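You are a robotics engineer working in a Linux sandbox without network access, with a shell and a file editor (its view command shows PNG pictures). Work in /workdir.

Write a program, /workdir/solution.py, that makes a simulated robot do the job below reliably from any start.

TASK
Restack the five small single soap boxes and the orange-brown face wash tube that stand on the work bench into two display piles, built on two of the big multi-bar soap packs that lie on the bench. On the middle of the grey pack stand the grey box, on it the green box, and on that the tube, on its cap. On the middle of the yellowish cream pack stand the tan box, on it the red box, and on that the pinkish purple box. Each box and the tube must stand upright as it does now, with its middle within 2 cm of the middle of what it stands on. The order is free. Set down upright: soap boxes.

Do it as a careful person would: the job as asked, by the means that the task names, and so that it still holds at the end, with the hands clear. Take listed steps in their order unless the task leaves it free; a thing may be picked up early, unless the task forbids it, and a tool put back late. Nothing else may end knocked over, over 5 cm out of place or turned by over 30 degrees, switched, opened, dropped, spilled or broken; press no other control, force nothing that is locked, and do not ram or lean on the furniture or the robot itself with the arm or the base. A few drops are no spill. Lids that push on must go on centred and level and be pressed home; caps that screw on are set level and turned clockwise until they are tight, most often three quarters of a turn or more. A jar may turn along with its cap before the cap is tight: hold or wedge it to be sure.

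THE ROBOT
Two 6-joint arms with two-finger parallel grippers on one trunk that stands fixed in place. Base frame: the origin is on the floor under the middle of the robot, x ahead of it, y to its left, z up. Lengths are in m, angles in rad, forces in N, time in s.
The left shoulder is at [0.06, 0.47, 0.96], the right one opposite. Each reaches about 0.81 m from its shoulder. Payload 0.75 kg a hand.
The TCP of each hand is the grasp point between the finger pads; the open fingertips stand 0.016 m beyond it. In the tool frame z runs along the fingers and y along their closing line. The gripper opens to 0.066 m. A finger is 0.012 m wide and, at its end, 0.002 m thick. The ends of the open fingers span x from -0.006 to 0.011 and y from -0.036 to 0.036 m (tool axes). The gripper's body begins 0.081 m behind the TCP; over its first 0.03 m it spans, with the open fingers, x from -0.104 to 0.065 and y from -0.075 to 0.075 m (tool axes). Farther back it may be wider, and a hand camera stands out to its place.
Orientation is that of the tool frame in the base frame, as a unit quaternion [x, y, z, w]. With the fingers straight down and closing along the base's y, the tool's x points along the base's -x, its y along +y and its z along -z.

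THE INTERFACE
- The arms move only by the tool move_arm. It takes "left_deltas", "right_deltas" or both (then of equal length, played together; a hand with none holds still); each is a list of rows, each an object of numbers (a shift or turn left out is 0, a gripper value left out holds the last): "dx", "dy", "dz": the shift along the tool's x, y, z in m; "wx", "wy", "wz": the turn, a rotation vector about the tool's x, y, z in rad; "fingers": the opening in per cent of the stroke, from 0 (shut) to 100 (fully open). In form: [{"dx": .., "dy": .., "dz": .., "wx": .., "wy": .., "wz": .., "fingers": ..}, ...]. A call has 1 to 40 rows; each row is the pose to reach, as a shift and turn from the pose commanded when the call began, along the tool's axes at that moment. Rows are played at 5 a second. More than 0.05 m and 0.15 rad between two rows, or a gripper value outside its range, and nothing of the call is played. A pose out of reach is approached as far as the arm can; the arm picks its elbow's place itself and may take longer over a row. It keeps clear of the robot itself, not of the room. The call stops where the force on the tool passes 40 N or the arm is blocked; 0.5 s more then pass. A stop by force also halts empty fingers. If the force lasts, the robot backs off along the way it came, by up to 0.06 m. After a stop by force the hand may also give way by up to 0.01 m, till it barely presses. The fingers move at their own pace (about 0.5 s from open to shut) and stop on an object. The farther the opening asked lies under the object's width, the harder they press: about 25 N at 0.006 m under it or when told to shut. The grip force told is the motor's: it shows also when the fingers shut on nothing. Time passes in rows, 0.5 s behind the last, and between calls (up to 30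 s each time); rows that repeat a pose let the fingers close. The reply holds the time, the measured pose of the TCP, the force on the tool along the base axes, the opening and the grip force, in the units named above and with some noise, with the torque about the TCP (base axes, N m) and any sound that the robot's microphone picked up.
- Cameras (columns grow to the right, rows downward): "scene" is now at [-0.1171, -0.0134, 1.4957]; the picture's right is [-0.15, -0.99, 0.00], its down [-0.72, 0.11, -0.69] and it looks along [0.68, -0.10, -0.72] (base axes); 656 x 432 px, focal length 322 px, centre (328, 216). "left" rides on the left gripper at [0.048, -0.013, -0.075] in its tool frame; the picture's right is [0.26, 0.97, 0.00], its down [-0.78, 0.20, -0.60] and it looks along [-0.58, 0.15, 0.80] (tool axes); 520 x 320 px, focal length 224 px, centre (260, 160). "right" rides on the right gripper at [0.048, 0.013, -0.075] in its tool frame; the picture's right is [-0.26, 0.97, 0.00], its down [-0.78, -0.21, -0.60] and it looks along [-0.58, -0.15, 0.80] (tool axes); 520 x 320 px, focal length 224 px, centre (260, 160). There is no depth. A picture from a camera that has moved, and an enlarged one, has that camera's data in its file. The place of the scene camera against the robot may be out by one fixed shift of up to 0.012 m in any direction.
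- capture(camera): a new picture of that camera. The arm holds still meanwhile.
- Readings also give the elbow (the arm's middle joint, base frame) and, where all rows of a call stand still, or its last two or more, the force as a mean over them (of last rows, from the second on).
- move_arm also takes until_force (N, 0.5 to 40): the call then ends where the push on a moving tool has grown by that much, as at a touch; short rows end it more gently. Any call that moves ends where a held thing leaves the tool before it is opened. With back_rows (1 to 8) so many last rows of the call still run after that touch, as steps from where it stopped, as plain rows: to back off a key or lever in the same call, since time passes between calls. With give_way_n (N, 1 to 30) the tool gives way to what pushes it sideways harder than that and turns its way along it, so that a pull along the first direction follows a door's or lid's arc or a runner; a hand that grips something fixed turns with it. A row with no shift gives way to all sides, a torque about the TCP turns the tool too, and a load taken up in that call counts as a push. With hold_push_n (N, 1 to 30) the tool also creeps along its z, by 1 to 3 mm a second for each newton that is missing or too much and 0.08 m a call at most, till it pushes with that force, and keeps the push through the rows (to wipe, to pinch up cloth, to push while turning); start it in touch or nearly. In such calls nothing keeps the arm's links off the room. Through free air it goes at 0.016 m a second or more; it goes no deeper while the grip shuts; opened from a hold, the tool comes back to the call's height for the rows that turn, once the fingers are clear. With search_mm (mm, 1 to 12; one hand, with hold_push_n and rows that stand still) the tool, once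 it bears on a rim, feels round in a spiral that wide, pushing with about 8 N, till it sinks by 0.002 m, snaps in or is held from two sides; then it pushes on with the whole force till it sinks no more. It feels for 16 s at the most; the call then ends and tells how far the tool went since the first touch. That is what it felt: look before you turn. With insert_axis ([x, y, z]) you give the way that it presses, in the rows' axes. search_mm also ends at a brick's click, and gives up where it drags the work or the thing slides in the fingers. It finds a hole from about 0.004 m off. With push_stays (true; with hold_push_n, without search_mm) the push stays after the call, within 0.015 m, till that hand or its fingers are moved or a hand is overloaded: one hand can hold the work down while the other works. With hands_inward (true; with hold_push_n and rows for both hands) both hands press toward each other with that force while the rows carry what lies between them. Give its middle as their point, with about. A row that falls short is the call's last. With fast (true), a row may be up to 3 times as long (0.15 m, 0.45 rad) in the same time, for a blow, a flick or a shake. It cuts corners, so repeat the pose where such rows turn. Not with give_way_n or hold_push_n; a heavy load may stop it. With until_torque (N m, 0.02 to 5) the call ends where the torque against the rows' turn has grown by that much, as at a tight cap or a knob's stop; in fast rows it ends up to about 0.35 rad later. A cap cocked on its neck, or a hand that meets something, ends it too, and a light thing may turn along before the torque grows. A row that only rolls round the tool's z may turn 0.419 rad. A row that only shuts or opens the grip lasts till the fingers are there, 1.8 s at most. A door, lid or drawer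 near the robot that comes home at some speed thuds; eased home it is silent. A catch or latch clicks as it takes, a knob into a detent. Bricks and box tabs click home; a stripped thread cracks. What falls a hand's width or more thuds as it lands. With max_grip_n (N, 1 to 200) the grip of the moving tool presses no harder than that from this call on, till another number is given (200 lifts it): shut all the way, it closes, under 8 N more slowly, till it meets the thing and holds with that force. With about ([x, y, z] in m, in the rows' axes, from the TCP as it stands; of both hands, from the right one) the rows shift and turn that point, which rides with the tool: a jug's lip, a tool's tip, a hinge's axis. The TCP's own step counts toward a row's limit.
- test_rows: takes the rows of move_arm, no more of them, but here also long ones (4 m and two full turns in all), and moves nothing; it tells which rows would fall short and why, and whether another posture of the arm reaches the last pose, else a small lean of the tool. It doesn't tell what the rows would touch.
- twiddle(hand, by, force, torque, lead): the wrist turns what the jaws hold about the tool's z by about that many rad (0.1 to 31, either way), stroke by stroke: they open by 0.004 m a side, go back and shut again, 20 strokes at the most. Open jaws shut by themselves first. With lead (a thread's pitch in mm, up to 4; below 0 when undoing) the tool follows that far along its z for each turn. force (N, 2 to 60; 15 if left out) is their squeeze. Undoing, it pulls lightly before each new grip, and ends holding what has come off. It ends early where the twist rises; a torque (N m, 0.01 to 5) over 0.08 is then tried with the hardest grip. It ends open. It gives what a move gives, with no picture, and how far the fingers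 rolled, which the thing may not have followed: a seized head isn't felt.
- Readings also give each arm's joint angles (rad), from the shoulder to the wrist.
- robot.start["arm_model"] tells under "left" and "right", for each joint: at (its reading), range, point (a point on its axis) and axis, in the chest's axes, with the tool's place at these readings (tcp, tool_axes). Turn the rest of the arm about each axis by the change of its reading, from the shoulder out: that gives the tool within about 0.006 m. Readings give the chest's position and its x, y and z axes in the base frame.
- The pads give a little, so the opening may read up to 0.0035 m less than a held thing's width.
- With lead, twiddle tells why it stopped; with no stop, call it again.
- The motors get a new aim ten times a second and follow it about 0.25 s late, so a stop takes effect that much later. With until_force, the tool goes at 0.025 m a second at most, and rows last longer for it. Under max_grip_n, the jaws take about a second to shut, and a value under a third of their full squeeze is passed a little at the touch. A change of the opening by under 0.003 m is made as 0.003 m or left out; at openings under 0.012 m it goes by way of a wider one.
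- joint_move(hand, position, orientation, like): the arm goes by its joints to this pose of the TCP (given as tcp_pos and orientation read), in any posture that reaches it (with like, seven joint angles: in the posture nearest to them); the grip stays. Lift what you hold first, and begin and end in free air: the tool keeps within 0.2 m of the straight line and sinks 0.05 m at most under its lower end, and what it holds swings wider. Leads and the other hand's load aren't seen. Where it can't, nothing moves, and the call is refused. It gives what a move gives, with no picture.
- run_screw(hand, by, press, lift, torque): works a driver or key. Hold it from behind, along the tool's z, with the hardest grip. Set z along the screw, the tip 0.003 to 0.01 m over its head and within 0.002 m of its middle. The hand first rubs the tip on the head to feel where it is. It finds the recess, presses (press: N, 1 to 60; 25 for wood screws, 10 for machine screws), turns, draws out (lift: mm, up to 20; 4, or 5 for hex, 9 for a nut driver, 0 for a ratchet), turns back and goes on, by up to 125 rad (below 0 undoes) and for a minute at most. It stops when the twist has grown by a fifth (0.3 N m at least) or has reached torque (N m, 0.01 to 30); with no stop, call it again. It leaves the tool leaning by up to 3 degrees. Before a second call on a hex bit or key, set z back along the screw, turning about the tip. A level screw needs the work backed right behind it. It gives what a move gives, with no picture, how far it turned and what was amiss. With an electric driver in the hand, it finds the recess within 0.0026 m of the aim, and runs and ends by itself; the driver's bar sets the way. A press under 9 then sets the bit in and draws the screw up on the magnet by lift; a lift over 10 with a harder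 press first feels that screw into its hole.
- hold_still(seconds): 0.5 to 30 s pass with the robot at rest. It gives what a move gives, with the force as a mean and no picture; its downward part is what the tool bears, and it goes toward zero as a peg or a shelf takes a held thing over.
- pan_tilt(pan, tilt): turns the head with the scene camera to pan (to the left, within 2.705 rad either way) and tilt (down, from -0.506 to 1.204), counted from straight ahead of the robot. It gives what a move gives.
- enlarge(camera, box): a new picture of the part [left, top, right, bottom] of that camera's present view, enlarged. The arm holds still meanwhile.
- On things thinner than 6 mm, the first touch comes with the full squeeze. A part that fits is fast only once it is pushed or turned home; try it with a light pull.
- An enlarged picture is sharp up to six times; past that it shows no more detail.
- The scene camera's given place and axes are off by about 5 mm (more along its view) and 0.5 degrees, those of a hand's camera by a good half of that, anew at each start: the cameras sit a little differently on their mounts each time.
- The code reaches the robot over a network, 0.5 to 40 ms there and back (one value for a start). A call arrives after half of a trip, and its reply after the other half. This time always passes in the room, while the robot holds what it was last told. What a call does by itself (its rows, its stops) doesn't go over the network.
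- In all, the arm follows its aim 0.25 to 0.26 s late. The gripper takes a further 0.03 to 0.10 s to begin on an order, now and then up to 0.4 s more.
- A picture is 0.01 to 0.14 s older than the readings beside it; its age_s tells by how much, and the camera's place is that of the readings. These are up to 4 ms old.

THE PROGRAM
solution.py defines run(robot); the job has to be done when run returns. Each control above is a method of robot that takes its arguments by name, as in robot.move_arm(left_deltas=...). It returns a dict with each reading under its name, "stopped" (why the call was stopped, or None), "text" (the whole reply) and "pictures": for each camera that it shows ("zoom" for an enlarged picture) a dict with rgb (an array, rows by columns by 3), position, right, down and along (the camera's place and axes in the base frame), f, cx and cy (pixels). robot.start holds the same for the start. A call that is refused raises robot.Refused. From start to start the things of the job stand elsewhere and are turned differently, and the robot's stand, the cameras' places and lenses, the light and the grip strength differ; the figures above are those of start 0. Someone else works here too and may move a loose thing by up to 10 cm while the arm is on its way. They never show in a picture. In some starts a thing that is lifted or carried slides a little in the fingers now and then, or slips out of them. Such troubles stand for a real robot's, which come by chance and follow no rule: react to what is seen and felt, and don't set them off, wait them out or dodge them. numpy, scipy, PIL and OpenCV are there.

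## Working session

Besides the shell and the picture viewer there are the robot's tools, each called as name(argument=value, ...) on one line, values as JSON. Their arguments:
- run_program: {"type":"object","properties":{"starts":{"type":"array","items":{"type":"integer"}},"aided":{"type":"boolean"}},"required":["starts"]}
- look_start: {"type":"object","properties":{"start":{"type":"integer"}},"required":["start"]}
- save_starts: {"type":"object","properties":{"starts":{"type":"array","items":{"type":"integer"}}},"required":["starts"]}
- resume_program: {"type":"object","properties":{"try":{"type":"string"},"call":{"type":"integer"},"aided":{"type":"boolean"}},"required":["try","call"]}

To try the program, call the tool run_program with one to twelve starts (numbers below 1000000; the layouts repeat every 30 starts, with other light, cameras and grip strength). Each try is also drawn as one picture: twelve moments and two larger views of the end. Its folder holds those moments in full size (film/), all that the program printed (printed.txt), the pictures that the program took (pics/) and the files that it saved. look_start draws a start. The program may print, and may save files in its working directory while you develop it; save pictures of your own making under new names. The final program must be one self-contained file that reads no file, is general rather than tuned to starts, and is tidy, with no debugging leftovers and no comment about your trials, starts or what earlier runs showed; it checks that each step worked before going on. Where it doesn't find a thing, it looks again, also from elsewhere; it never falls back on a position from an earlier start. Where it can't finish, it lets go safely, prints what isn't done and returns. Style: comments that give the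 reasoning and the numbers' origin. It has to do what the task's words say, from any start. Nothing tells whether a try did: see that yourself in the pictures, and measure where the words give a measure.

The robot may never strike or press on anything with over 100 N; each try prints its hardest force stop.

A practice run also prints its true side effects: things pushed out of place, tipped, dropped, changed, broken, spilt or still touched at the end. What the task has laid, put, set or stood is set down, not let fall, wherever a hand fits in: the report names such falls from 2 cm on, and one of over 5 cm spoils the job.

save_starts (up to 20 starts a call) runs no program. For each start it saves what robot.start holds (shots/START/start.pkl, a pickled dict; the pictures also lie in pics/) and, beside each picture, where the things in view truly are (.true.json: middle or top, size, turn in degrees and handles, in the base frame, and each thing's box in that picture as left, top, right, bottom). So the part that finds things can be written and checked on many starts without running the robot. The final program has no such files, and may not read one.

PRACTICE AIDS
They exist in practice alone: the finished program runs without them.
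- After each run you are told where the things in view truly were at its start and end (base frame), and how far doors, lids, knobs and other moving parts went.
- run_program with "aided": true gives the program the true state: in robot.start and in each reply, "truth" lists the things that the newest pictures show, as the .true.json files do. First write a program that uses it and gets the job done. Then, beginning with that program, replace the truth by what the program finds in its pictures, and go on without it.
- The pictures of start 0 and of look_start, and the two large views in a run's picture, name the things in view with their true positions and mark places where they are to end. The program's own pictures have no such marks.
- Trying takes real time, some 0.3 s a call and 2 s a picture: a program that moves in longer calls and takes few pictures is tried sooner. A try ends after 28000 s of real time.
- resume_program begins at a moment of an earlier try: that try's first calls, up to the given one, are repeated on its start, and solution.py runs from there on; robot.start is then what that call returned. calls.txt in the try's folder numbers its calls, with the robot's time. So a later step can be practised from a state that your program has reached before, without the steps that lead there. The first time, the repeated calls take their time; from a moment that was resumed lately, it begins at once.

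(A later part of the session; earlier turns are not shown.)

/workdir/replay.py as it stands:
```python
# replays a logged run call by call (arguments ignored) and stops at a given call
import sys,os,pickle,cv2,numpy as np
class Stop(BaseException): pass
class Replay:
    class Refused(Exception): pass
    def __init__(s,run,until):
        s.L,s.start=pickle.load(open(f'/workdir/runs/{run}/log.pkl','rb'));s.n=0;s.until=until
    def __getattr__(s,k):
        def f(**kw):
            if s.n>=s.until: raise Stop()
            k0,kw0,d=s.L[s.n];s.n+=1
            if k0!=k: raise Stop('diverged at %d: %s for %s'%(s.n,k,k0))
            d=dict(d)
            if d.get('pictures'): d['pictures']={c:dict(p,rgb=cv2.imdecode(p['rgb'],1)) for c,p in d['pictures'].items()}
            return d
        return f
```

```bash
cd /workdir && cat src/70_job.py
```

```text
# ---------------------------------------------------------------- the job

PILES = (("grey pack", "grey box", "green box", "tube"), ("cream pack", "tan box", "red box", "purple box"))
CENTRED = 0.012     # of the 2 cm allowed; the rest is left for the error of seeing it
Plan = namedtuple("Plan", "cost hand thing grasp opening stands stand")
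NO_PLAN = Plan(np.inf, *[None] * 6)


def offset(thing, support):
    """The thing's distance from the support's middle if its foot is level with that top, else infinite."""
    if thing is support or thing.pose is None or support.pose is None:
        return np.inf
    foot = thing.position[2] - rest_height(thing, thing.pose[:3, :3])
    top = support.position[2] + rest_height(support, -support.pose[:3, :3])
    return norm((thing.position - support.position)[:2]) if abs(foot - top) < 0.012 else np.inf


def stands_on(thing, support):
    return offset(thing, support) < CENTRED and tilt(thing.pose) < 0.1


def dearer(plan, cost):
    return plan._replace(cost=plan.cost + cost)


def cheapest(plans):
    return min(plans, key=lambda plan: plan.cost, default=NO_PLAN)


class Job:
    def __init__(self, robot):
        self.scene = Scene(robot, [Arm(robot, side) for side in ("left", "right")])
        self.hands = [Hand(arm, self.scene) for arm in self.scene.arms]
        self.piles = [[self.scene.things[name] for name in pile] for pile in PILES]
        self.setbacks = 0       # troubles since the last move that worked
        self.tried = []         # the plans begun since then
        self.moves = Counter()  # how often each thing has been moved

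    def resting_on(self, support):
        """What is on top of the support. Packs and boxes are about as tall, so the nearest counts."""
        things = self.scene.things.values()
        return [thing for thing in things
                if offset(thing, support) == min(offset(thing, other) for other in things) < 0.075]

    def loose(self):
        return [thing for thing, _ in self.scene.placed() if on_bench(thing) and not thing.is_pack]

    def open_steps(self):
        """(level, thing, support) for the lowest thing of each pile that isn't in its place."""
        steps = [next(((level, thing, support) for level, (support, thing) in enumerate(zip(pile, pile[1:]))
                       if not stands_on(thing, support)), None) for pile in self.piles]
        return [step for step in steps if step]

    def pile_stands(self, thing, support, above=0.0):
        """Poses on or above the support's middle, and their costs: a box is steadiest in line
        with a box, and must not catch on a neighbour that is taller than its support."""
        yaws = np.arange(48) * np.pi / 24
        middle = support.position + UP * ((support.size[2] + thing.size[2]) / 2 + above)
        stands = nudge(frame(middle, support.pose[:3, :3]), slide(np.c_[0 * yaws, 0 * yaws, yaws]))
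        costs, spots = np.abs(np.sin(yaws)) * (thing.is_box and support.is_box), apply(stands, thing.spots)
        for other in self.loose():
            if other is not thing:
                costs += (short_of(0.015, distance_to(other, other.pose, spots).min(1)) / 0.002) ** 2
        return stands, costs

    def bench_stands(self, thing, rests=(np.eye(3),), claimed=()):
        """Poses on bare parts of the bench, out of the way of the piles and of the claimed balls,
        and their costs."""
        scene = self.scene
        places = grid(np.arange(0.28, 0.62, 0.03), np.arange(-0.56, 0.57, 0.04), [BENCH_Z + 0.01])
        room = np.minimum(scene.look_up(distance_transform_edt(scene.on_bench) * CELL, places),
                          scene.look_up(scene.clutter, places))
        for other, where in scene.obstacles(thing):
            room = np.minimum(room, distance_to(other, where, places) - 0.03 * other.is_pack)
        cost = 30 * short_of(0.11, room) + 3 * norm((places - thing.position)[:, :2])
        for points, radii in claimed:
            apart = points - places[:, None]
            apart[..., 2] = np.maximum(apart[..., 2] - thing.size[2], 0)
            cost += 60 * short_of(0.07, (norm(apart) - radii).min(1))
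        cost[room < 0.065] = np.inf
        chosen = peaks(-cost, places, 14 // len(rests), 0.055)
        yaws = np.arange(12) * np.pi / 6
        stands = [frame((*places[index, :2], BENCH_Z + rest_height(thing, rest)), turn(yaw * UP) @ rest)
                  for index in chosen for rest in rests for yaw in yaws]
        return np.reshape(stands, (-1, 4, 4)), np.repeat(cost[chosen], len(rests) * len(yaws))

    def plan(self, thing, stands, hands, without=None, grasps=None):
        """The least awkward way to bring the thing from where it is to one of the stands,
        supposing that without were out of the way."""
        others = [pair for pair in self.scene.obstacles(thing) if pair[0] is not without]
        grasps, best = grasps or grasps_of(thing), NO_PLAN
        for hand in hands:
            take = hand.planner.costs(thing, thing.pose[None], grasps, others)[0] + grasps[2]
            for tried in self.tried:        # what has just failed is not done the same way again
                if tried.hand is hand and tried.thing is thing:
                    take += 3 * (np.linalg.norm(grasps[0] - tried.grasp, axis=(1, 2)) < 0.5)
            usable = np.flatnonzero(np.isfinite(take))
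            leave = hand.planner.costs(thing, stands[0], [column[usable] for column in grasps], others, True)
            total = take[usable] + leave + stands[1][:, None]
            if total.min(initial=np.inf) < best.cost:
                row, column = np.unravel_index(total.argmin(), total.shape)
                best = Plan(total.min(), hand, thing, grasps[0][usable[column]], grasps[1][usable[column]],
                            stands, stands[0][row])
        return best

    def by_way_of(self, thing, stopovers, goals):
        """A move to one of the stopovers, with the cost of taking the thing on to the goals included."""
        grasps, others = grasps_of(thing), self.scene.obstacles(thing)
        onward = np.full(len(stopovers[0]), np.inf)
        for hand in self.hands:
            leave = hand.planner.costs(thing, goals[0], grasps, others, True) + goals[1][:, None] + grasps[2]
            leave = leave.min(0, initial=np.inf)
            usable = np.flatnonzero(leave < leave.min() + 12)
            take = hand.planner.costs(thing, stopovers[0], [column[usable] for column in grasps], others)
            onward = np.minimum(onward, (take + leave[usable]).min(1, initial=np.inf))
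        return self.plan(thing, (stopovers[0], stopovers[1] + onward), self.hands)

    def claims(self, but):
        """Balls over the room that the hands will need to take up the boxes that are still to be piled."""
        claimed = []
        for pack, *things in self.piles:
            for level, thing in enumerate(things):
                if thing.is_box and thing is not but and thing in self.loose() and pack.pose is not None:
                    goals = self.pile_stands(thing, pack, level * thing.size[2])
                    plan = self.plan(thing, goals, self.hands, but)
                    if np.isfinite(plan.cost):
                        poses = [pose @ plan.grasp @ frame((0, 0, -back))
                                 for pose in (thing.pose, plan.stand) for back in (0, BACK)]
                        _, points, radii = plan.hand.arm.body(np.array(poses), STROKE)
                        claimed.append((points.reshape(-1, 3), np.tile(radii, len(poses))))
        return claimed

    def aside(self, thing):
        """A move that stands the thing on the bench, or first what lies on it. A hand turns a
        thing by a quarter at most, so a box that lies flat or upside down is stood on end first,
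        and a tube whose cap points the wrong way is laid down the other way round."""
        for other in self.resting_on(thing):
            return self.aside(other)
        stands = self.bench_stands(thing, claimed=self.claims(thing))
        plan = self.plan(thing, stands, self.hands)
        if np.isfinite(plan.cost):
            return plan
        return self.by_way_of(thing, self.bench_stands(thing, thing.rests[1]), stands)

    def next_move(self, thing, support):
        """Straight to the pile if that is easy; else by way of the bench, with a new grasp;
        else whatever is in the way is set aside. Each extra move costs, the more so if repeated."""
        for other in self.resting_on(thing) + self.resting_on(support):
            if other is not thing:
                return self.aside(other)
        goals = self.pile_stands(thing, support)
        plans = [self.plan(thing, goals, self.hands)]
        if plans[0].cost > 7:
            upright = tilt(thing.pose) < 0.3
            plan = self.by_way_of(thing, self.bench_stands(thing), goals) if upright else self.aside(thing)
            plans.append(dearer(plan, 3 + 2 * self.moves[thing]))
        for other in self.loose():
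            least = cheapest(plans).cost
            if least > 12 and other is not thing and norm(other.position - thing.position) < 0.25:
                freed = self.plan(thing, goals, self.hands, other).cost + 5 + 4 * self.moves[other]
                if freed < least:
                    plans.append(dearer(self.aside(other), freed))
        return cheapest(plans)

    def shoves(self, thing, movable):
        """If the thing has come to lie where no grasp fits it, even with the movable things gone,
        the plans to shove it on until one does. It goes lengthwise, which doesn't tip it."""
        scene, grasps, axes = self.scene, grasps_of(thing), thing.pose[:3, :3]
        others, far = scene.obstacles(thing), np.arange(15) * 0.01

        def take(stands, others):
            return np.min([hand.planner.costs(thing, stands, grasps, others) for hand in self.hands], (0, 2))

        if np.isfinite(take(thing.pose[None], [pair for pair in others if pair[0] not in movable])[0]):
            return
        along = unit(axes[:, np.argmax(thing.size * (np.abs(axes[2]) < 0.5))] * [1, 1, 0])
        for way in along, -along:
            stands = np.array([shifted(thing.pose, length * way) for length in far])
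            spots = apply(stands, thing.spots)
            gaps = np.minimum(*self.hands[0].planner.gaps(spots, 0.0, others))
            # It may graze what it touches, but not press on into it, nor go over the bench's edge.
            free = (gaps > min(gaps[0], 0.004) - 0.004) & scene.look_up(scene.on_bench, spots).all(1)
            costs = np.where(np.logical_and.accumulate(free), take(stands, others) + 30 * far, np.inf)
            yield self.plan(thing, (stands, costs), self.hands, grasps=shoves_of(thing, way))

    def choose(self, steps):
        """The move that is best made next. Low levels go first, so that the arms need not
        pass tall piles, and the tube, which topples easily, comes last."""
        plans = []
        for _, thing, support in sorted(steps, key=lambda step: (step[1].is_tube, step[0])):
            enough = plans and plans[0].cost < (np.inf if thing.is_tube else 5)
            if thing.pose is not None and support.pose is not None and not enough:
                plans.append(dearer(self.next_move(thing, support), 4 * len(plans)))
        return cheapest(plans)

    def approach(self, plan):
        """Bring the hand to where its own camera confirms the thing's place."""
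        hand, thing = plan.hand, plan.thing
        heading, looks = heading_of(thing.pose @ plan.grasp), ((0, 0.4), (0.6, 0.7), (-0.6, 0.7))
        if not any(hand.look_at(thing, heading + swing, lean) for swing, lean in looks):
            hand.looks = 0
            raise Trouble(f"the hand's camera does not show the {thing.name} in its place")

    def move(self, plan):
        hand, thing = plan.hand, plan.thing
        try:
            self.approach(plan)
            better = self.plan(thing, plan.stands, [hand])      # that look has cleared up the clutter
            plan = better if np.isfinite(better.cost) else plan
        finally:
            self.tried.append(plan)
        hand.pick(thing, plan.grasp, plan.opening)
        self.moves[thing] += 1
        self.deliver(hand, plan.stands)

    def unwedge(self, movable=()):
        """Shove one thing free; False if there is none that needs it and allows it."""
        steady = [thing for thing in self.loose() if thing.is_box or tilt(thing.pose) > 0.5]
        plan = cheapest(plan for thing in steady if self.moves[thing] < 6
                        for plan in self.shoves(thing, movable))
        if not np.isfinite(plan.cost):
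            return False
        self.tried.append(plan)
        self.approach(plan)
        self.moves[plan.thing] += 1
        plan.hand.shove(plan.thing, plan.grasp, plan.opening, plan.stand)
        return True

    def best_stand(self, hand, stands):
        """The best of the stands for the way the load now sits in the fingers."""
        thing, others = hand.load, self.scene.obstacles(hand.load)
        grasp = np.linalg.inv(hand.held)[None], np.array([hand.arm.width + 0.022])
        costs = hand.planner.costs(thing, stands[0], grasp, others, True)[:, 0] + stands[1]
        if not np.isfinite(costs).any():
            raise Awkward(f"the {thing.name} can't be set down there as it is held")
        return stands[0][costs.argmin()]

    def deliver(self, hand, stands):
        for _ in range(4):
            stand = self.best_stand(hand, stands)
            if hand.carry(stand):
                self.scene.check_near(stand[:3, 3], NEAR, hand.load)
                return hand.put(stand)
        raise Trouble(f"the {hand.load.name} keeps sliding")

    def havens(self, thing):
        """Stands for a load left over from trouble: on its pile if that is ready, else on the bench."""
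        below = next(pile[:pile.index(thing)] for pile in self.piles if thing in pile)
        ready = below and below[0].pose is not None and all(map(stands_on, below[1:], below))
        if ready and self.resting_on(below[-1]) in ([], [thing]) and self.setbacks < 3:
            yield self.pile_stands(thing, below[-1])
        for rests in thing.rests:
            yield self.bench_stands(thing, rests)

    def unload(self, hand):
        """Set down a load left over from trouble; by touch if it dangles or nothing else has worked."""
        thing = hand.load
        if self.setbacks > 4:
            return hand.abandon()
        with suppress(Dangling):
            hand.check_load()
            self.scene.refresh(thing)
            for stands in self.havens(thing):
                with suppress(Awkward):
                    return self.deliver(hand, stands)
        # Hanging by a corner, a box reaches 6 cm lower than it did.
        hand.held = np.linalg.inv(hand.arm.pose) @ shifted(thing.pose, -0.06 * UP)
        with suppress(Awkward):
            hand.arm.follow(hand.route_over(self.best_stand(hand, self.bench_stands(thing))))
        hand.abandon()

    def begin(self):
        """Draw the hands out of the head's view, high over everything, and find the things."""
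        for hand in self.hands:
            hand.arm.anchor()
            hand.arm.straight(hand.home, 0.03, learn=False)
        self.scene.aim_head()
        self.scene.first_survey()

    def step(self):
        """One move of one thing. True if there was nothing left to do."""
        if self.scene.filled is None:
            self.begin()
        for hand in self.hands:
            hand.withdraw()
            if hand.load is not None:
                self.unload(hand)
                hand.withdraw()
        self.scene.refresh()
        if not self.open_steps():
            return True
        for hand in self.hands:
            hand.true_up()
            for thing in self.scene.missing():
                with suppress(Trouble):
                    hand.seek(thing)
            hand.withdraw()
        # What is wedged against a pack is freed first, while the pile there is still low.
        if self.open_steps() and not self.unwedge(movable=self.loose()):
            plan = self.choose(self.open_steps())
            if np.isfinite(plan.cost):
                self.move(plan)
            elif not self.unwedge():
                raise Trouble("nothing that is left can be found and reached")
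        return False

    def give_up(self):
        for hand in self.hands:
            with suppress(Exception):       # one hand's trouble must not leave the other holding on
                if hand.load is not None and hand.arm.width >= EMPTY:
                    hand.abandon()
                hand.withdraw()
        for pile in self.piles:
            for support, thing in zip(pile, pile[1:]):
                if not stands_on(thing, support):
                    print(f"Not done: the {thing.name} is not seen to stand on the {support.name}.")

    def run(self):
        for _ in range(40):     # six moves do it if nothing is in the way and nothing slips
            try:
                if self.step():
                    print("Both piles stand.")
                    return
                self.setbacks, self.tried = 0, []
            except Exception as trouble:    # a refused call or a useless picture is trouble as well
                print(f"Trouble: {trouble}.")
                self.setbacks += 1
                if self.setbacks > 6:
                    break
        self.give_up()


def run(robot):
    Job(robot).run()
```

```bash
cd /workdir && sed -n 1,60p src/10_geometry.py; cat src/42_motion.py; cat debug.py; grep -l "next_move\|Job(" t*.py replay*.py
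```

```text
"""Restack five soap boxes and a face wash tube into two piles on two soap packs.

Seeing    The things' sizes and colours are known. The head's camera finds each by its colours,
          fits its outline in an enlarged picture and learns its print, by which any camera
          then tracks it. Whatever else is on the bench is mapped as clutter.
Moving    The arms' readings are some degrees off and their joints stick. Each hand's camera
          measures the first against the things, and the commands make up for the second.
Planning  Each move gets the arm, grasp and way that leave the most room. A thing that can't
          go straight to its pile is first stood on the bench and taken anew.
Checking  The head looks over all things before each move, and at their neighbours before
          each touch; a load is checked all along its way. After any trouble the hands draw
          back, and the job goes on from what the cameras then show.

Lengths are in m and angles in rad. A pose is a 4 x 4 matrix in the base frame; a step is a
shift and a rotation vector. A box's x runs along it, its y across it and its z to its top.
"""
from collections import Counter, namedtuple
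from contextlib import suppress

import cv2
import numpy as np
from scipy.ndimage import distance_transform_edt, map_coordinates
from scipy.optimize import least_squares
from scipy.spatial.transform import Rotation


class Trouble(Exception):
    """A step did not work out; the job takes a fresh look and plans again."""


class Awkward(Trouble):
    """A load sits in the fingers so that it can't be set down where it should."""


class Dangling(Trouble):
    """A box has slid so far that it swings by a corner, or is not to be seen in the fingers at all."""


# ---------------------------------------------------------------- geometry

UP = np.array([0.0, 0.0, 1.0])
BENCH_Z = 0.85                          # height of the bench top
BENCH_X, BENCH_Y = (0.20, 0.76), (-0.70, 0.70)   # where the arms can reach it


def turn(vector):
    """Rotation matrix (or a stack of them) of a rotation vector."""
    return Rotation.from_rotvec(vector).as_matrix()


def turn_vector(matrix):
    return Rotation.from_matrix(matrix).as_rotvec()


def frame(position, axes=np.eye(3)):
    pose = np.eye(4)
    pose[:3, :3], pose[:3, 3] = axes, position
    return pose


# A joint stays put while its aim lies within PLAY of its angle plus SAG. Both were measured
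# by jogging the arms (rad; swing, lift, bend, roll, pitch, spin) and are refined on the way.
SAG = np.array([0.0, -0.017, -0.007, 0.0, 0.0, 0.0])
PLAY = np.array([0.002, 0.017, 0.009, 0.003, 0.004, 0.004])
SAG_RANGE = np.array([0.012, 0.03, 0.025, 0.025, 0.025, 0.025])     # how far posture and load change it
# The hand is not where it is read because each joint's zero is off (rad), the head's camera
# is shifted against the robot, and the hand's camera against the hand (m). This is by how much.
ERRORS = np.r_[0.025, 0.012, 0.012, 0.06, 0.04, 0.06, 0.01, 0.01, 0.003, 0.003, 0.003, 0.003]
DRIFT = np.r_[[0.001] * 3, [0.002] * 3, [0.0007] * 3, [0.0] * 3]    # from look to look: the links flex
STROKE = 0.066      # of the fingers
ROW_KEYS = "dx", "dy", "dz", "wx", "wy", "wz"
# From shoulder to wrist the straight arm measures 0.606 m. Beyond this, the joints' friction
# alone reads as nearly the 40 N at which a move is stopped.
STRETCH = 0.585


def hand_balls():
    """Balls (x, y, z, radius; tool axes) that cover the gripper, the fingers as when shut."""
    fingers = [(x, side * thick / 2, z, max(thick / 2, 0.004))
               for z, wide, thick in ((0.012, 0.007, 0.004), (0.0, 0.010, 0.007), (-0.012, 0.013, 0.011),
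                                      (-0.025, 0.016, 0.014), (-0.04, 0.022, 0.02), (-0.06, 0.025, 0.025))
               for x in (0.002 - wide + thick / 2, 0.002 + wide - thick / 2) for side in (-1, 1)]
    rail = [(x, y, -0.096, 0.018) for x in (-0.014, 0.014) for y in span(0.06, 0.03)]
    camera = [(0.052, y, -0.08, 0.019) for y in (-0.01, 0.01)]
    mount = [(-0.077, 0, -0.11, 0.035)]
    wrist = [(0, 0, -0.13, 0.04), (0, 0, -0.165, 0.045), (0, 0, -0.2, 0.055)]
    return np.array(fingers + rail + camera + mount + wrist), len(fingers)


BALLS, FINGER_BALLS = hand_balls()


class Arm:
    """Moves one arm along true poses, in spite of its friction and its crooked readings."""

    def __init__(self, robot, side):
        self.robot, self.side = robot, side
        self.links = Links(robot.start["arm_model"][side], np.array(robot.start["chest position"]))
        self.errors, self.covariance = np.zeros(12), np.diag(ERRORS ** 2)
        self.sag, self.play, self.way = SAG.copy(), PLAY.copy(), np.zeros(6)
        self.opening = STROKE
        self.aim = None         # the pose last commanded, while it is known
        self.take(robot.start)

    def take(self, reply):
        self.read = frame(reply[self.side + "_tcp_pos"],
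                          Rotation.from_quat(reply[self.side + "_orientation"]).as_matrix())
        self.angles = self.links.solve(self.read)[0]
        self.width, self.joints = reply[self.side + "_grip_width"], list(reply[self.side + "_joint angles"])

    def pose_with(self, errors):
        return shifted(self.links.forward(self.angles + errors[:6]), errors[6:9])

    @property
    def pose(self):
        return self.pose_with(self.errors)

    def slopes(self):
        """How the hand's pose, as its camera tells it, changes with each of the errors."""
        poses = [self.pose_with(errors) @ frame(errors[9:]) for errors in self.errors + 1e-5 * np.eye(13, 12)]
        return np.array([difference(poses[-1], pose) for pose in poses[:-1]]).T / 1e-5

    def spread(self):
        """How far off the hand's pose may still be."""
        slopes = self.slopes()
        return np.sqrt(np.diag(slopes @ self.covariance @ slopes.T)) + doubt(0.002, 0.008)

    def locate(self, step, noise):
        """A camera shows the hand that step away from where it was thought to be (Kalman filter)."""
        slopes, covariance = self.slopes(), self.covariance + np.diag(DRIFT ** 2)
        gain = covariance @ slopes.T @ np.linalg.inv(slopes @ covariance @ slopes.T + np.diag(noise ** 2))
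        self.errors = self.errors + gain @ step
        self.covariance = covariance - gain @ slopes @ covariance

    def distrust(self):
        """A camera does not show what it should: the errors may not be as they were thought."""
        self.covariance = 0.7 * self.covariance + 0.3 * np.diag(ERRORS ** 2)

    def solve(self, poses):
        """The joints' readings, the elbow and the wrist when the hand is truly at these poses."""
        shift = self.errors[6:9]
        angles, elbow, wrist = self.links.solve(frame(-shift) @ poses)
        return angles - self.errors[:6], elbow + shift, wrist + shift

    def body(self, poses, openings):
        """For a stack of tool poses: the strain on the reach (0 at ease, over 1 beyond it),
        and the middles and radii of balls that cover hand and forearm."""
        angles, elbow, wrist = self.solve(poses)
        reach = wrist - self.links.shoulder - self.errors[6:9]
        spare = np.minimum(angles - self.links.low, self.links.high - angles).min(-1)
        # With the wrist straight (pitch 0), rolled over or above the shoulder, joints would whirl about.
        strain = np.maximum(0, 1 + np.max([(norm(reach) - STRETCH) / 0.04,
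                                           (0.06 - spare) / 0.15, (0.25 - angles[:, 4]) / 0.3,
                                           (np.abs(angles[:, 3]) - 2.5) / 0.4,
                                           (0.14 - np.hypot(reach[:, 0], reach[:, 1])) / 0.05], axis=0))
        local = np.tile(BALLS[:, :3], (len(poses), 1, 1))
        local[:, :FINGER_BALLS, 1] += np.sign(BALLS[:FINGER_BALLS, 1]) * np.reshape(openings, (-1, 1)) / 2
        forearm = wrist[:, None] + np.arange(1, 7)[:, None] / 6 * (elbow - wrist)[:, None]
        radii = np.r_[BALLS[:, 3], 0.055, [0.045] * 5]
        return strain, np.concatenate([apply(poses, local), forearm], 1), radii

    def mask_in(self, view):
        """Mark what the arm hides from the head. Its thick parts are grey where the light falls
        on them, so they are marked whatever their colour."""
        _, (points,), radii = self.body(self.pose[None], self.width)
        upper_arm = np.linspace(points[-1], self.links.shoulder, 8)
        view.mask_robot(view.discs(points, radii + 0.04) | view.discs(upper_arm, [0.08] * 8),
                        view.discs(points[FINGER_BALLS:], radii[FINGER_BALLS:]))

    def view(self):
        """A picture from the hand's camera, which sees freely between the fingertips and past them."""
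        picture = self.robot.capture(camera=self.side)["pictures"][self.side]
        view = View(picture, self.pose @ frame(self.errors[9:]) @ np.linalg.inv(self.read))
        fingers = np.zeros(view.size[::-1], np.uint8)
        wedge = np.array([(x, y, z) for x, z in ((0.016, 0.018), (-0.012, 0.018), (-0.045, -0.07))
                          for y in (self.width / 2 - 0.003, 0.2)])      # a finger, with 3 to 5 mm to spare
        for side in (-1, 1):
            cv2.fillConvexPoly(fingers, view.hull(apply(self.pose, wedge * [1, side, 1])), 1)
        view.mask_robot(fingers)
        return view

    def anchor(self):
        """Rows count from the commanded pose, which no reading tells: command one outright.
        Where that is refused, the pose that would hold the arm as it stands is a close guess."""
        self.aim, self.way = self.links.forward(self.within_range(self.angles + self.sag)), np.zeros(6)
        orientation = Rotation.from_matrix(self.aim[:3, :3]).as_quat().tolist()
        with suppress(self.robot.Refused):
            self.take(self.robot.joint_move(hand=self.side, position=self.aim[:3, 3].tolist(),
                                            orientation=orientation, like=self.joints))

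    def within_range(self, angles):
        return np.clip(angles, self.links.low + 0.02, self.links.high - 0.02)

    def play_rows(self, aims):
        """Command these poses, a row each; steps over a row's 0.05 m and 0.15 rad are divided."""
        poses = [self.aim]
        for aim in aims:
            last, step = poses[-1], difference(poses[-1], aim)
            parts = int(max(norm(step[:3]) / 0.048, norm(step[3:]) / 0.13)) + 1
            poses += [nudge(last, step * (part + 1) / parts) for part in range(parts)]
        for first in range(1, len(poses), 40):
            some = poses[first:first + 40]
            rows = [dict(zip(ROW_KEYS, difference(np.eye(4), local).tolist()),
                         fingers=float(100 * self.opening / STROKE))
                    for local in np.linalg.inv(self.aim) @ some]
            reply = self.robot.move_arm(**{self.side + "_deltas": rows})
            self.take(reply)
            self.aim = some[-1]
            # Friction and a load leave the outstretched hand up to 0.05 m and 0.1 rad behind its aim.
            behind = difference(self.read, self.aim)
            astray = norm(behind[:3]) > 0.07 or norm(behind[3:]) > 0.17
            if reply["stopped"] or astray or "out of reach" in reply["text"]:
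                self.anchor()       # the robot has changed the aim
            if reply["stopped"] or astray:
                raise Trouble(f"the {self.side} arm fell short ({reply['stopped'] or 'it does not follow'})")

    def follow(self, poses, learn=True):
        """Pass through the poses, a row each. Each joint's aim leads by its play, on the side
        that it is moving to. In free air, what is left over teaches sag and play."""
        there, aim = self.angles, self.links.solve(self.aim)[0]
        way, aims = np.zeros(6), []
        for angles in self.solve(np.array(poses))[0]:
            moves = np.abs(angles - there) > 0.0015
            way = np.where(moves, np.sign(angles - there), way)
            there = np.where(moves, angles, there)
            aim = np.where(moves, there + self.sag + way * self.play, aim)
            aims.append(self.links.forward(self.within_range(aim)))
        self.play_rows(aims + aims[-1:])
        if learn:
            # After a reversal, half of the miss is put down to the play, which was crossed twice.
            change = (way * self.way < 0) * way * (there - self.angles) / 4
            self.play = np.clip(self.play + change, 0.4 * PLAY, 1.7 * PLAY)
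            sag = np.where(way != 0, aim - self.angles - way * self.play, self.sag)
            self.sag = np.clip(sag, SAG - SAG_RANGE, SAG + SAG_RANGE)
        self.way = np.where(way != 0, way, self.way) * learn

    def straight(self, goal, pace=0.012, learn=True):
        """Go straight to goal, by pace metres a row."""
        start, step = self.pose, difference(self.pose, goal)
        rows = int(max(norm(step[:3]), 0.25 * norm(step[3:])) / pace) + 1
        self.follow([nudge(start, step * (row + 1) / rows) for row in range(rows)], learn)

    def settle(self, goal, within=0.002):
        """Correct until the hand is within that many metres, and ten times as many rad, of goal."""
        for _ in range(4):
            miss = difference(self.pose, goal)
            if max(norm(miss[:3]), norm(miss[3:]) / 10) < within:
                return
            self.straight(goal, 0.008)
        if norm(self.pose[:3, 3] - goal[:3, 3]) > 0.006:
            raise Trouble(f"the {self.side} hand is held back")

    def grip(self, opening):
        self.opening = opening
        self.play_rows([self.aim] * 2)


# ======== practice-only instrumentation ========
import pickle as _pk, time as _tm, traceback as _tb
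_run = run
cv2.setNumThreads(1)
_TRUE={'dusty rose soap pack':'grey pack','dusty lemon soap pack':'cream pack','menthol soap box':'grey box','aloe soap box':'green box','clay face wash tube':'tube','shea soap box':'tan box','tulsi soap box':'red box','honey soap box':'purple box'}
np.set_printoptions(suppress=True, linewidth=200, precision=1)
class _Rec:
    def __init__(s, robot):
        s.r, s.start, s.Refused, s.log, s.truth, s.t, s.n, s.npic = robot, robot.start, robot.Refused, [], {}, 0, 0, 0
    def __getattr__(s, k):
        def f(**kw):
            r = getattr(s.r, k)(**kw); s.n += 1; s.t = r.get('t', s.t)
            if r.get('pictures'): s.npic += 1
            for t in r.get('truth', []) or []:
                if t['name'] in _TRUE and r.get('pictures'):
                    n = _TRUE[t['name']]; old = s.truth.get(n); s.truth[n] = t
                    if old and n not in _G.get('busy', ()) and np.abs(np.subtract(old['centre'], t['centre'])).max() > 0.0025:
                        _p('!! truth: %s moved %s -> %s yaw %s->%s tilt %s' % (n, old['centre'], t['centre'], old['yaw'], t['yaw'], t['tilt']))
            d = {a: v for a, v in r.items() if a not in ('text',)}
            if d.get('pictures'):
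                d['pictures'] = {c: dict(p, rgb=cv2.imencode('.jpg', np.ascontiguousarray(p['rgb']), [1, 95])[1]) for c, p in d['pictures'].items()}
< truncated lines 279-297 >
...getattr(cls, name) if isinstance(cls, type) else cls[name]
    def f(*a, **k):
        b = before(*a, **k) if before else None
        try: r = o(*a, **k)
        except Trouble as e:
            _p('TROUBLE in', name, e, _G.get('ag')); raise
        if after: after(b, r, *a, **k)
        return r
    if isinstance(cls, type): setattr(cls, name, f)
    else: cls[name] = f
def _ev(b, r, view, thing, *a):
    _G.update(ag='b%.2f a%.0f' % (r[0], r[1] * 1e4)); _G.setdefault('all', {})[thing.name] = '%s%.2f/%.0f' % (thing.name[:4] + thing.name[-1], r[0], r[1] * 1e4)
_wrap(globals(), 'evidence', None, _ev)
def _surveyed(b, r, s):
    T = _G['R'].truth; E = [(t.position - T[n]['centre']) * 1e3 for n, t in s.things.items() if n in T and t.pose is not None]
    if E: _G['off'] = np.mean(E, 0) * [1, 1, 0]
    _p('survey', {n: None if t.pose is None else np.round(t.position[:2], 3).tolist() for n, t in s.things.items()}, _G.get('off'))
_wrap(Scene, 'first_survey', None, _surveyed)
_wrap(Scene, 'still_there', None, lambda b, r, s, th: (r < 0.6 or 'v' in _FLAGS) and _p('  still', th.name, _G['ag'], 'r%.2f' % r, _tr(th)))
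_wrap(Hand, 'sight', lambda s, *a, **k: (_G.update(all={}), s.arm.pose)[1], lambda b, r, s, th, *a, **k: _p('  sight' if r else '  MISS', th.name, _f(difference(b, s.arm.pose)), *_G['all'].values(), *(('dq', np.degrees(s.arm.errors[:6]), s.arm.errors[6:] * 1e3) if k.get('wide') else ())))
_wrap(Hand, 'check_load', lambda s: (_G.update(ag=''), s.held)[1], lambda b, r, s, *a, **k: _p('  load', _f(difference(b, s.held, np.zeros(3))), _G['ag'], 'w%.1f' % (s.arm.width * 1e3), _tr(s.load)))
_wrap(Hand, 'watch_load', lambda s, *a: s.arm.pose @ s.held, lambda b, r, s, *a: _p('  watch', _f(difference(b, s.load.pose)), _G['ag'], _tr(s.load), s.load.position * 1e3))
_wrap(Hand, 'pick', lambda s, th, g, o: (_G.update(busy=[th.name]), _p('PICK', s.arm.side, th.name, 'lean %.0f' % np.degrees(np.arccos(-(th.pose @ g)[2, 2])), 'head %.0f' % np.degrees(np.arctan2(-(th.pose @ g)[0, 1], (th.pose @ g)[1, 1])), g[:3, 3] * 1e3, o)), None)
_wrap(Hand, 'put', lambda s, st, *a: _p('PUT', st[:3, 3] * 1e3), None)
_wrap(Hand, 'let_go', lambda s: _p('  letgo', _f(difference(s.load.pose, s.arm.pose @ s.held))), lambda b, r, s: (_G['R'].truth.pop(_G['busy'][0], None) if _G.get('busy') else 0, _G.update(busy=[])))
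_wrap(Job, 'next_move', None, lambda b, r, s, th, su: _p('plan', th.name, '->', r.thing and r.thing.name, '%.1f' % r.cost, r.stands and len(r.stands[0])))
_wrap(globals(), 'recognise', None, lambda b, r, *a: _G.setdefault('sc', []).append(r[0]))
_wrap(Scene, 'find_again', lambda *a: _G.update(sc=[0]), lambda b, r, s, th, *a: _p('  find', th.name, '%.2f' % max(_G['sc']), 'known' if th.way_up_known else 'UNKNOWN', _tr(th), _G['R'].truth.get(th.name, {}).get('centre'), _G['R'].truth.get(th.name, {}).get('tilt')))
_wrap(Arm, 'follow', None, lambda b, r, s, poses, learn=True: 'm' in _FLAGS and _p('    move', len(poses), 'miss', _f(difference(poses[-1], s.pose)), 'sag', s.sag * 1e3, 'play', s.play * 1e3, '' if learn else 'CONTACT'))
_CASES = []
def _case(name):
    def before(view, thing, *a):
        a = [[(o.name, w) for o, w in x] if isinstance(x, list) else x for x in a]
        _CASES.append((name, _G['R'].n, view.pose.copy(), view.white, np.packbits(view.clear > 0), thing.name, thing.print.astype(np.float16), thing.sharpness.astype(np.float16), a))
    _wrap(globals(), name, before, None)
_EV = []
def _keep(b, r, view, thing, pose, others):
    if thing.is_box and thing.pose is not None and r[0] < 0.62 and r[1] > 4e-3 and view.focal > 600 and len(_EV) < 12:
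        _EV.append((_G['R'].n, r, view.pose.copy(), view.white, np.packbits(view.clear > 0), thing.name, thing.print.copy(), thing.sharpness.copy(), pose, thing.pose, [(o.name, w) for o, w in others]))
        _pk.dump(_EV, open('ev.pkl', 'wb'))
def _meddle(job, steps):
    if 'w' not in _FLAGS: return
    rng = _G.setdefault('rng', np.random.default_rng(int(abs(job.scene.things['tube'].position[0]) * 1e7)))
    if _G.get('just') or _G.get('count', 0) >= 5: _G['just'] = False; return
    pool = [t for _, a, b in steps for t in (a, b) if t.pose is not None and on_bench(t) and not job.resting_on(t)]
    packs = [t for t in pool if t.is_pack]
    if packs and rng.random() < 0.6: pool = packs
    for th in pool if not packs or len(pool) > 2 else pool:
      for _ in range(60):
        a = rng.uniform(0, 6.3); P = nudge(th.pose, np.r_[rng.uniform(0.02, 0.1) * np.array([np.cos(a), np.sin(a), 0]), 0, 0, rng.uniform(-0.3, 0.3)])
        pts = apply(P, th.spots)
        if P[0, 3] < 0.3 or P[0, 3] > 0.62 or job.scene.look_up(job.scene.clutter, pts).min() < 0.01 or min(distance_to(o, w, pts).min() for o, w in job.scene.placed(th)) < 0.02: continue
        _p('MEDDLE', th.name, _f(difference(th.pose, P))); th.pose = P; _G['just'] = True; _G['count'] = _G.get('count', 0) + 1; break
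      if _G.get('just') and rng.random() < 0.5: break
_wrap(Job, 'choose', _meddle, None)
def pushes_of(thing, way):
    behind = (thing.shape.corners @ (way @ thing.pose[:3, :3])).min() - 0.007
    tips = np.r_[(thing.position + behind * way)[:2], BENCH_Z + 0.016]
    poses = np.array([frame(tips, tool_axes(bearing(way) + half, sign * lean)) @ frame((0, 0, -0.016)) for half, sign in ((0, 1), (np.pi, -1)) for lean in (0.35, 0.5, 0.7, 0.9)])
    return np.linalg.inv(thing.pose) @ poses, np.full(len(poses), 0.02), np.zeros(len(poses))
def _shove(self, thing, push, opening, stand):
    arm = self.arm; arm.opening = opening
    arm.follow(self.route(thing.pose @ push @ frame((0, 0, -BACK)))); arm.straight(thing.pose @ push); arm.settle(thing.pose @ push)
    arm.straight(stand @ push, 0.006, learn=False); thing.pose = stand; arm.straight(arm.pose @ frame((0, 0, -BACK))); self.edge_away()
Hand.push = _shove
_wrap(Hand, 'shove', lambda s, th, g, o, st: (_G.update(busy=[]), _p('SHOVE', s.arm.side, th.name, 'lean %.0f' % np.degrees(np.arccos(-(th.pose @ g)[2, 2])), 'z %.3f' % (th.pose @ g)[2, 3], o, th.position * 1e3, _f(difference(th.pose, st)))), None)
_wrap(Hand, 'abandon', lambda s: _p('ABANDON', s.arm.pose[:3, 3] * 1e3), lambda b, r, s: _p('  abandoned', s.arm.pose[:3, 3] * 1e3))
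_tih0 = track_in_hand
def _tih(looks, thing, hand, held):
    t = _G['R'].truth.get(thing.name); c = None if t is None else t['centre'] + _G.get('off', 0) / 1e3; n = _G['R'].n
    _CASES.append((n, [(n - len(looks) + 1 + i, v.pose.copy(), v.white, np.packbits(v.clear > 0), [(o.name, w) for o, w in os]) for i, (v, os) in enumerate(looks)], thing.name, thing.print.astype(np.float16), thing.sharpness.astype(np.float16), hand, held, c, _G.get('episode', 0)))
    t0 = _tm.process_time(); r = _tih0(looks, thing, hand, held); _G['took'] = _tm.process_time() - t0
    _G['cams'] = ['b%.2f a%.0f e%s' % (be, ar * 1e4, None if c is None else np.round((p[:3, 3] - c) * 1e3)) for be, ar, p in r]
    _G['ag'] = 'b%.2f a%.0f' % (r[0][0], r[0][1] * 1e4); _G['bad'] = c is not None and any(be > 0.47 and ar > 6e-4 and norm(p[:3, 3] - c) > 0.007 for be, ar, p in r)
    return r
track_in_hand = _tih
_check = Hand.check_load
def _sliding(s):
    _G['cams'] = []
    if _G.pop('skip', False): _p('  (check skipped)'); return 0.0
    try: r = _check(s)
    except Dangling: _p('    CAMS DANGLING', *_G['cams']); raise
    if r is None or r > 0.008 or _G['bad']: _p('    CAMS', 'BAD' * _G['bad'], 'NONE' if r is None else '%.0f' % (r * 1e3), *_G['cams'], '%.1fs' % _G['took'])
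    if _G.pop('fresh', False) and 's' in _FLAGS and tilt(s.load.pose) < 0.2:
        rng = _G.setdefault('rng', np.random.default_rng(int(abs(s.scene.things['tube'].position[0]) * 1e7)))
        if rng.random() < ((0.9 if s.load.name[:3] in ('red', 'pur') else 0.5) if not _G.get('slidlast') else 0.3):
            top = 0.032 - (s.arm.pose[2, 3] - s.load.position[2]) if s.load.is_box else 0.033
            by = rng.uniform(0.35, 1.0) * top; _G['skip'] = rng.random() < 0.5; _G['slidlast'] = True
            s.arm.grip(min(STROKE, s.arm.width + 0.012)); s.arm.straight(shifted(s.arm.pose, by * UP)); s.arm.grip(0.0); _p('SLIDE %.0f' % (by * 1e3))
        else: _G['slidlast'] = False
    elif _G.pop('fresh2', False) and 'c' in _FLAGS and s.load.is_box and tilt(s.load.pose) < 0.2 and not _G.get('c' + s.load.name):
        rng = _G.setdefault('rng', np.random.default_rng(int(abs(s.scene.things['tube'].position[0]) * 1e7)))
        if rng.random() < 0.6:
            _G['c' + s.load.name] = True; P = s.load.pose; tip = s.arm.pose[:3, 3] + 0.016 * s.arm.pose[:3, 2]
            goal = apply(P, np.array([[-np.sign(s.arm.pose[:3, 2] @ P[:3, 0]) * rng.uniform(0.015, 0.033), 0, 0.032 - rng.uniform(0.002, 0.007)]]))[0]
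            _G['skip'] = rng.random() < 0.6
            s.arm.grip(min(STROKE, s.arm.width + 0.012)); g = shifted(s.arm.pose, goal - tip); s.arm.straight(g); s.arm.settle(g); s.arm.grip(0.0); _p('CORNER', (goal - tip) * 1e3)
    return r
Hand.check_load = _sliding
_wrap(Hand, 'close_in', None, lambda *a: _G.update(fresh=True, fresh2=True, episode=_G.get('episode', 0) + 1))
_step = Job.step
def _dropping(job):
    try: return _dropping_(job)
    except Trouble: raise
    except Exception: _p('BUG', _tb.format_exc()); _print(_tb.format_exc()); raise
def _dropping_(job):
    if 'd' in _FLAGS and job.scene.filled is None:
        job.begin()
        for h in job.hands: h.true_up(); h.withdraw()
        rng = np.random.default_rng(int(abs(job.scene.things['tube'].position[0]) * 1e6))
        for name in (('tube',) if 't' in _FLAGS else _DROPS):
          try:
            th = job.scene.things[name]; st = job.bench_stands(th); st = st[0], st[1] + 10 * np.abs(np.abs(st[0][:, 1, 3]) - 0.35)
            plan = job.plan(th, st, job.hands); h = plan.hand; _G['R'].truth.pop(name, None)
            if h is None: continue
            h.look_at(th, heading_of(th.pose @ plan.grasp)); h.pick(th, plan.grasp, plan.opening); h.carry(plan.stand)
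            best = None
            for yaw in rng.permutation(12) * np.pi / 6:
              for spin in np.array([[1.0, 0, 0], [-1.0, 0, 0]] + [[0, 1, 0], [0, -1, 0]] * th.is_tube) * (0.75 if th.is_box else 0.5):
                stand = nudge(plan.stand, np.r_[0, 0, 0, 0, 0, yaw]); P = nudge(stand, np.r_[0, 0, 0, stand[:3, :3] @ spin]); P[2, 3] = BENCH_Z + rest_height(th, P[:3, :3]) + 0.012
                goal = P @ np.linalg.inv(h.held); st, pts, rad = h.arm.body(np.array([goal, shifted(goal, 0.04 * UP), goal @ frame((0, 0, -BACK))]), STROKE)
                if best is None and st.max() < 0.8 and h.planner.gaps(pts, rad, job.scene.placed(th))[0].min() > 0.006 and h.planner.route(h.arm.pose, shifted(goal, 0.04 * UP), th, h.held) is not None: best = goal
            if best is None: h.put(plan.stand)
            else:
                h.arm.follow(h.route(shifted(best, 0.04 * UP))); h.arm.straight(best); h.arm.grip(STROKE); h.load = None
                h.arm.straight(h.arm.pose @ frame((0, 0, -0.09))); job.scene.robot.hold_still(seconds=1.0)
            _G.update(busy=[]); _p('DROPPED', name); th.pose = shifted(plan.stand, 0 * UP)
            h.withdraw(); job.scene.refresh()
          except Trouble as e: _p('drop trouble', e); h.withdraw(); job.scene.refresh()
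    if 'b' in _FLAGS and not _G.get('blocked'):
        _G['blocked'] = True
        if job.scene.filled is None:
            job.begin()
            for h in job.hands: h.true_up(); h.withdraw()
        rng = np.random.default_rng(int(abs(job.scene.things['tube'].position[0]) * 1e6)); S = job.scene; done = 0
        for th in [S.things[n] for n in rng.permutation([n for n in S.things if n.endswith('box')] + ['tube'] * ('u' in _FLAGS))]:
          try:
            if th.pose is None or done >= 2: continue
            def wedge(pose):
                keep, th.pose = th.pose, pose; out = []
                try:
                    for axis in np.r_[pose[:3, :3].T, -pose[:3, :3].T]:
                        if abs(axis[2]) > 0.5: continue
                        way = unit(axis * [1, 1, 0]); st = np.array([shifted(pose, d * way) for d in np.arange(0, 0.2, 0.001)])
                        sp = apply(st, np.r_[th.spots, th.shape.corners]); g = np.min([distance_to(o, w, sp).min(1) for o, w in S.placed(th)], 0); c = S.look_up(S.clutter, sp).min(1)
                        if g.min() > 0 or c[:np.argmax(g <= 0) + 1].min() < 0.005: continue
                        end = st[np.argmax(g <= 0)]
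                        if any(np.isfinite(h.planner.costs(th, end[None], grasps_of(th), S.obstacles(th))).any() for h in job.hands): continue
                        out.append(job.plan(th, (shifted(end, 0.006 * way)[None], np.zeros(1)), job.hands, grasps=pushes_of(th, way)))
                finally: th.pose = keep
                return cheapest(out)
            plan = wedge(th.pose)
            if not np.isfinite(plan.cost) and tilt(th.pose) < 0.2 and th.is_box and 'd' not in _FLAGS:
                sts = []
                for pk in (S.things['grey pack'], S.things['cream pack']):
                    for k in range(4):
                        R_ = pk.pose[:3, :3] @ turn(k * np.pi / 2 * UP); out = R_[:, 1]
                        P = frame(np.r_[(pk.position + out * (pk.size[1 - k % 2] / 2 + 0.0185 + 0.035) + R_[:, 0] * rng.uniform(-0.015, 0.015))[:2], BENCH_Z + 0.032], R_ @ turn(rng.uniform(-0.15, 0.15) * UP))
                        sp = apply(P, th.spots)
                        if S.look_up(S.clutter, sp).min() > 0.02 and min(distance_to(o, w, sp).min() for o, w in S.placed(th)) > 0.02 and S.look_up(S.on_bench, sp).all() and wedge(P).cost < 15: sts += [P, P @ frame((0, 0, 0), turn(np.pi * UP))]
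                if not sts: continue
                p = job.plan(th, (np.array(sts), np.zeros(len(sts))), job.hands)
                if p.cost > 15: continue
                job.move(p); p.hand.withdraw(); S.refresh(); plan = wedge(th.pose)
            if not np.isfinite(plan.cost): continue
            job.approach(plan); plan.hand.push(th, plan.grasp, plan.opening, plan.stand); plan.hand.withdraw(); S.refresh(); _p('WEDGED', th.name, _tr(th)); done += 1
          except Trouble as e:
            _p('wedge trouble', e)
            for h in job.hands:
                h.withdraw()
                if h.load is not None: job.unload(h); h.withdraw()
            S.refresh()
        job.tried = []
    return _step(job)
Job.step = _dropping
_DROPS = ('tan box', 'grey box', 'tube')
def run(robot):
    R = _G['R'] = _Rec(robot); t0 = _tm.time()
    try: _run(R)
    except Exception: print(_tb.format_exc())
    _p('real %.0f s, cpu %.0f s, pictures %d, mem %d' % (_tm.time() - t0, _tm.process_time(), R.npic, __import__('resource').getrusage(0).ru_maxrss / 1024))
    if _G['R'].truth: _p('END', {n: (t['centre'], t['tilt']) for n, t in R.truth.items()})
    _pk.dump(_CASES, open('cases.pkl', 'wb'))
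    _pk.dump((R.log, {k: v for k, v in robot.start.items() if k != 'pictures'}), open('log.pkl', 'wb'))
t12.py
t23.py
replay2.py
```

```bash
cd /workdir && cat t23.py; echo ------; cat lib.py; echo -----; cat t56.py; ls shots | head -50; cat odd.sh tt.sh
```

```text
from lib import *
from replay import *
np.set_printoptions(suppress=True,precision=3,linewidth=200)
R=Replay('012_start17',21);J=Job(R)
try: J.run()
except Stop as e: print(e)
S=J.scene
R.n=809;R.until=812
for a in S.arms: a.take(R.L[801][2])
T={t['name']:t for t in R.L[801][2]['truth']}
for n,t in S.things.items():
    if TRUE[n] in T: t.pose=shifted(tframe(T[TRUE[n]]),[0,.008,0])
th=S.things['tube'];true=th.pose;th.lose()
ov=S.overview()
print(ov.white)
for sc,p in search(ov,th,np.eye(3),S.bench_places(),S.placed(th)): print(sc,p[:3,3])
print(colour_score(ov,th,true[None],ov.scale(true[:3,3]),distances(ov,[])), S.look_up(S.on_bench,true[None,:3,3]))
m=likeness_maps(ov,th,0)
mont([(255*m).astype(np.uint8),np.dstack([255*ov.clear()]*3).astype(np.uint8)],'pics/a.png',1,.7)
------
import glob,pickle
for _f in sorted(glob.glob('/workdir/src/[0-9]*.py')): exec(compile(open(_f).read(),_f,'exec'))
from mont import mont
def load(s,run='004'): return pickle.load(open(f'/workdir/runs/{run}_start{s}/log.pkl','rb'))
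def tframe(t): return frame(t['centre'],turn([0,0,np.radians(t['yaw'])]))
def draw(view,shape,T,img,col=(0,255,0)):
    P,D,_=shape.edges(T,view.eye,0.002)
    for u,v in view.project(apply(T,P)):
        if 0<=u<img.shape[1]-1 and 0<=v<img.shape[0]-1: img[int(round(v)),int(round(u))]=col
    return img
TRUE={'grey pack':'dusty rose soap pack','cream pack':'dusty lemon soap pack','grey box':'menthol soap box','green box':'aloe soap box','tube':'clay face wash tube','tan box':'shea soap box','red box':'tulsi soap box','purple box':'honey soap box'}
def mosaic(pics):
    x0=[int(round(pics[0]['cx']-p['cx'])) for p in pics]
    rgb=np.zeros((pics[0]['rgb'].shape[0],x0[-1]+656,3),np.uint8)
    for p,x in zip(pics,x0): rgb[:,x:x+656]=p['rgb']
    return dict(pics[0],rgb=rgb)
def logof(run):
    L,st=pickle.load(open(f'/workdir/runs/{run}/log.pkl','rb'))
    for k,kw,d in L:
        for c,p in (d.get('pictures') or {}).items(): p['rgb']=cv2.imdecode(p['rgb'],1)
    return L,st
def pics(run,ns,out='pics/a.png',cols=3,scale=.7,gamma=.8):
    L,_=logof(run);mont([(255*(list(L[n-1][2]['pictures'].values())[0]['rgb']/255.)**gamma).astype(np.uint8) for n in ns],out,cols,scale)
def cases(run):
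    L,_=logof(run);out=[]
    for name,n,pose,white,balls,tn,pr,sh,a in pickle.load(open(f'/workdir/runs/{run}/cases.pkl','rb')):
        TH=job_things();th=TH[tn];th.print=pr.astype(np.float32);th.sharpness=sh.astype(float)
        d=L[n-1][2];p=list(d['pictures'].values())[0];v=View(p,white=white,balls=balls);v.pose=pose;v.rgb=p['rgb']
        a=[[(TH[o],w) for o,w in x] if isinstance(x,list) else x for x in a]
        t=[t for t in d.get('truth',[]) if t['name']==TRUE[tn]]
        out.append((name,n,v,th,a,t[0] if t else None))
    return out
def show(v,th,T,others=()):
    img=(255*(v.rgb/255.)**.7).astype(np.uint8);m=unhidden(v,T,others)==0;img[m]=img[m]//2+np.array([90,0,0],np.uint8)
    P,D,_=th.shape.edges(T,v.eye,0.002)
    for u in v.project(apply(T,P)): cv2.circle(img,(int(round(u[0])),int(round(u[1]))),1,(0,0,255),-1)
    return img
-----
import glob,re,collections,numpy as np
G=collections.Counter(); S=collections.Counter(); runs=0; rs=set()
for f in sorted(glob.glob('runs/0*/trace.txt')):
    if int(f[5:8])<10: continue
    runs+=1; cur=None
    for l in open(f):
        m=re.search(r'PICK \w+ (\w+).*lean (\d+) head (-?\d+) \[(.*?)\]',l)
        if m:
            cur=m.group(1); g=[abs(float(x)) for x in m.group(4).split()]; key=('tube' if cur=='tube' else 'box',g[0],g[2]); G[key]+=1; n=0; emu=False; t0=None; put=False; lean=m.group(2); seen=False
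        if cur is None: continue
        if 'SLIDE' in l or 'CORNER' in l: emu=True
        if ' PUT' in l: put=True
        if 'letgo' in l: n=0; put=False; t0=None
        t=float(l.split()[1]) if re.match(r'\s*\d+ +[\d.]+ ',l) else 0
        m=re.search(r'load \[(.*?)\] b(-?[\d.]+) a(\d+)',l)
        ev=None
        if m:
            n+=1
            if n==1: t0=t
            v=np.array([float(x) for x in re.split(r'[ |]',m.group(1))])
            e=re.search(r'err \[(.*?)\] tilt (\d+)',l)
            if n>1 and (np.linalg.norm(v[:3])>7 or (e and abs(float(e.group(1).split()[2]))>15)): ev='slid %.0f swing %.0f trueTilt %s'%(np.linalg.norm(v[:3]),v[4],e and e.group(2))
        if '!! stopped' in l and 'left the tool' in l: ev='OUT'; n+=1
        if 'DANGLING' in l: ev='DANGLING'; n+=1
        if ev and not emu and not seen and t0 is not None:
            print(f.split('/')[1],key,'lean',lean,'check',n,'put'*put,'dt %.1f'%(t-t0),ev); S[key]+=1; seen=True; rs.add(f)
print(runs,len(rs)); print(G); print(S)
0
1
10
11
12
13
14
15
16
17
18
19
2
20
21
22
23
24
25
26
27
28
29
3
4
5
6
7
8
9
#!/bin/bash
# odd.sh RUNPREFIX : the unusual lines of each run
for d in /workdir/runs/$1_*; do r=$(basename $d); echo == $r; W=130 /workdir/tt.sh $r | grep -v " plan \|PUT\|still .* b\(0.[5-9]\|1\)\|PICK\|SAYS Both\|real" | awk '/truth/{k=$5$6; if(k==p){next}; p=k} {print}' | head -${N:-14}; grep "  load" $d/trace.txt | awk '{o=$0; gsub(/[\[\]|]/," "); if (($4^2+$5^2+$6^2)>25 || $7^2+$8^2+$9^2>25) print o}' | cut -c1-120; grep "  sight" $d/trace.txt | grep -v dq | awk '{o=$0; sub(/.*\[/,""); gsub(/[\[\]|]/," "); if (($1^2+$2^2+$3^2)>25) print o}' | cut -c1-120; done
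#!/bin/bash
# tt.sh RUN [from] [to] : short trace
awk -v a=${2:-0} -v b=${3:-99999} '$1>=a && $1<=b' /workdir/runs/$1/trace.txt | grep -v "TROUBLE in \(follow\|pick\|put\|check_load\)" | sed 's/ dq .*//; s/(the readings.*//; s/stopped in row//' | cut -c1-${W:-150} | if [ -z "$2" ]; then grep -v "  load\|  watch\|  sight\|letgo\|END\|survey\|a0 err"; else cat; fi
```

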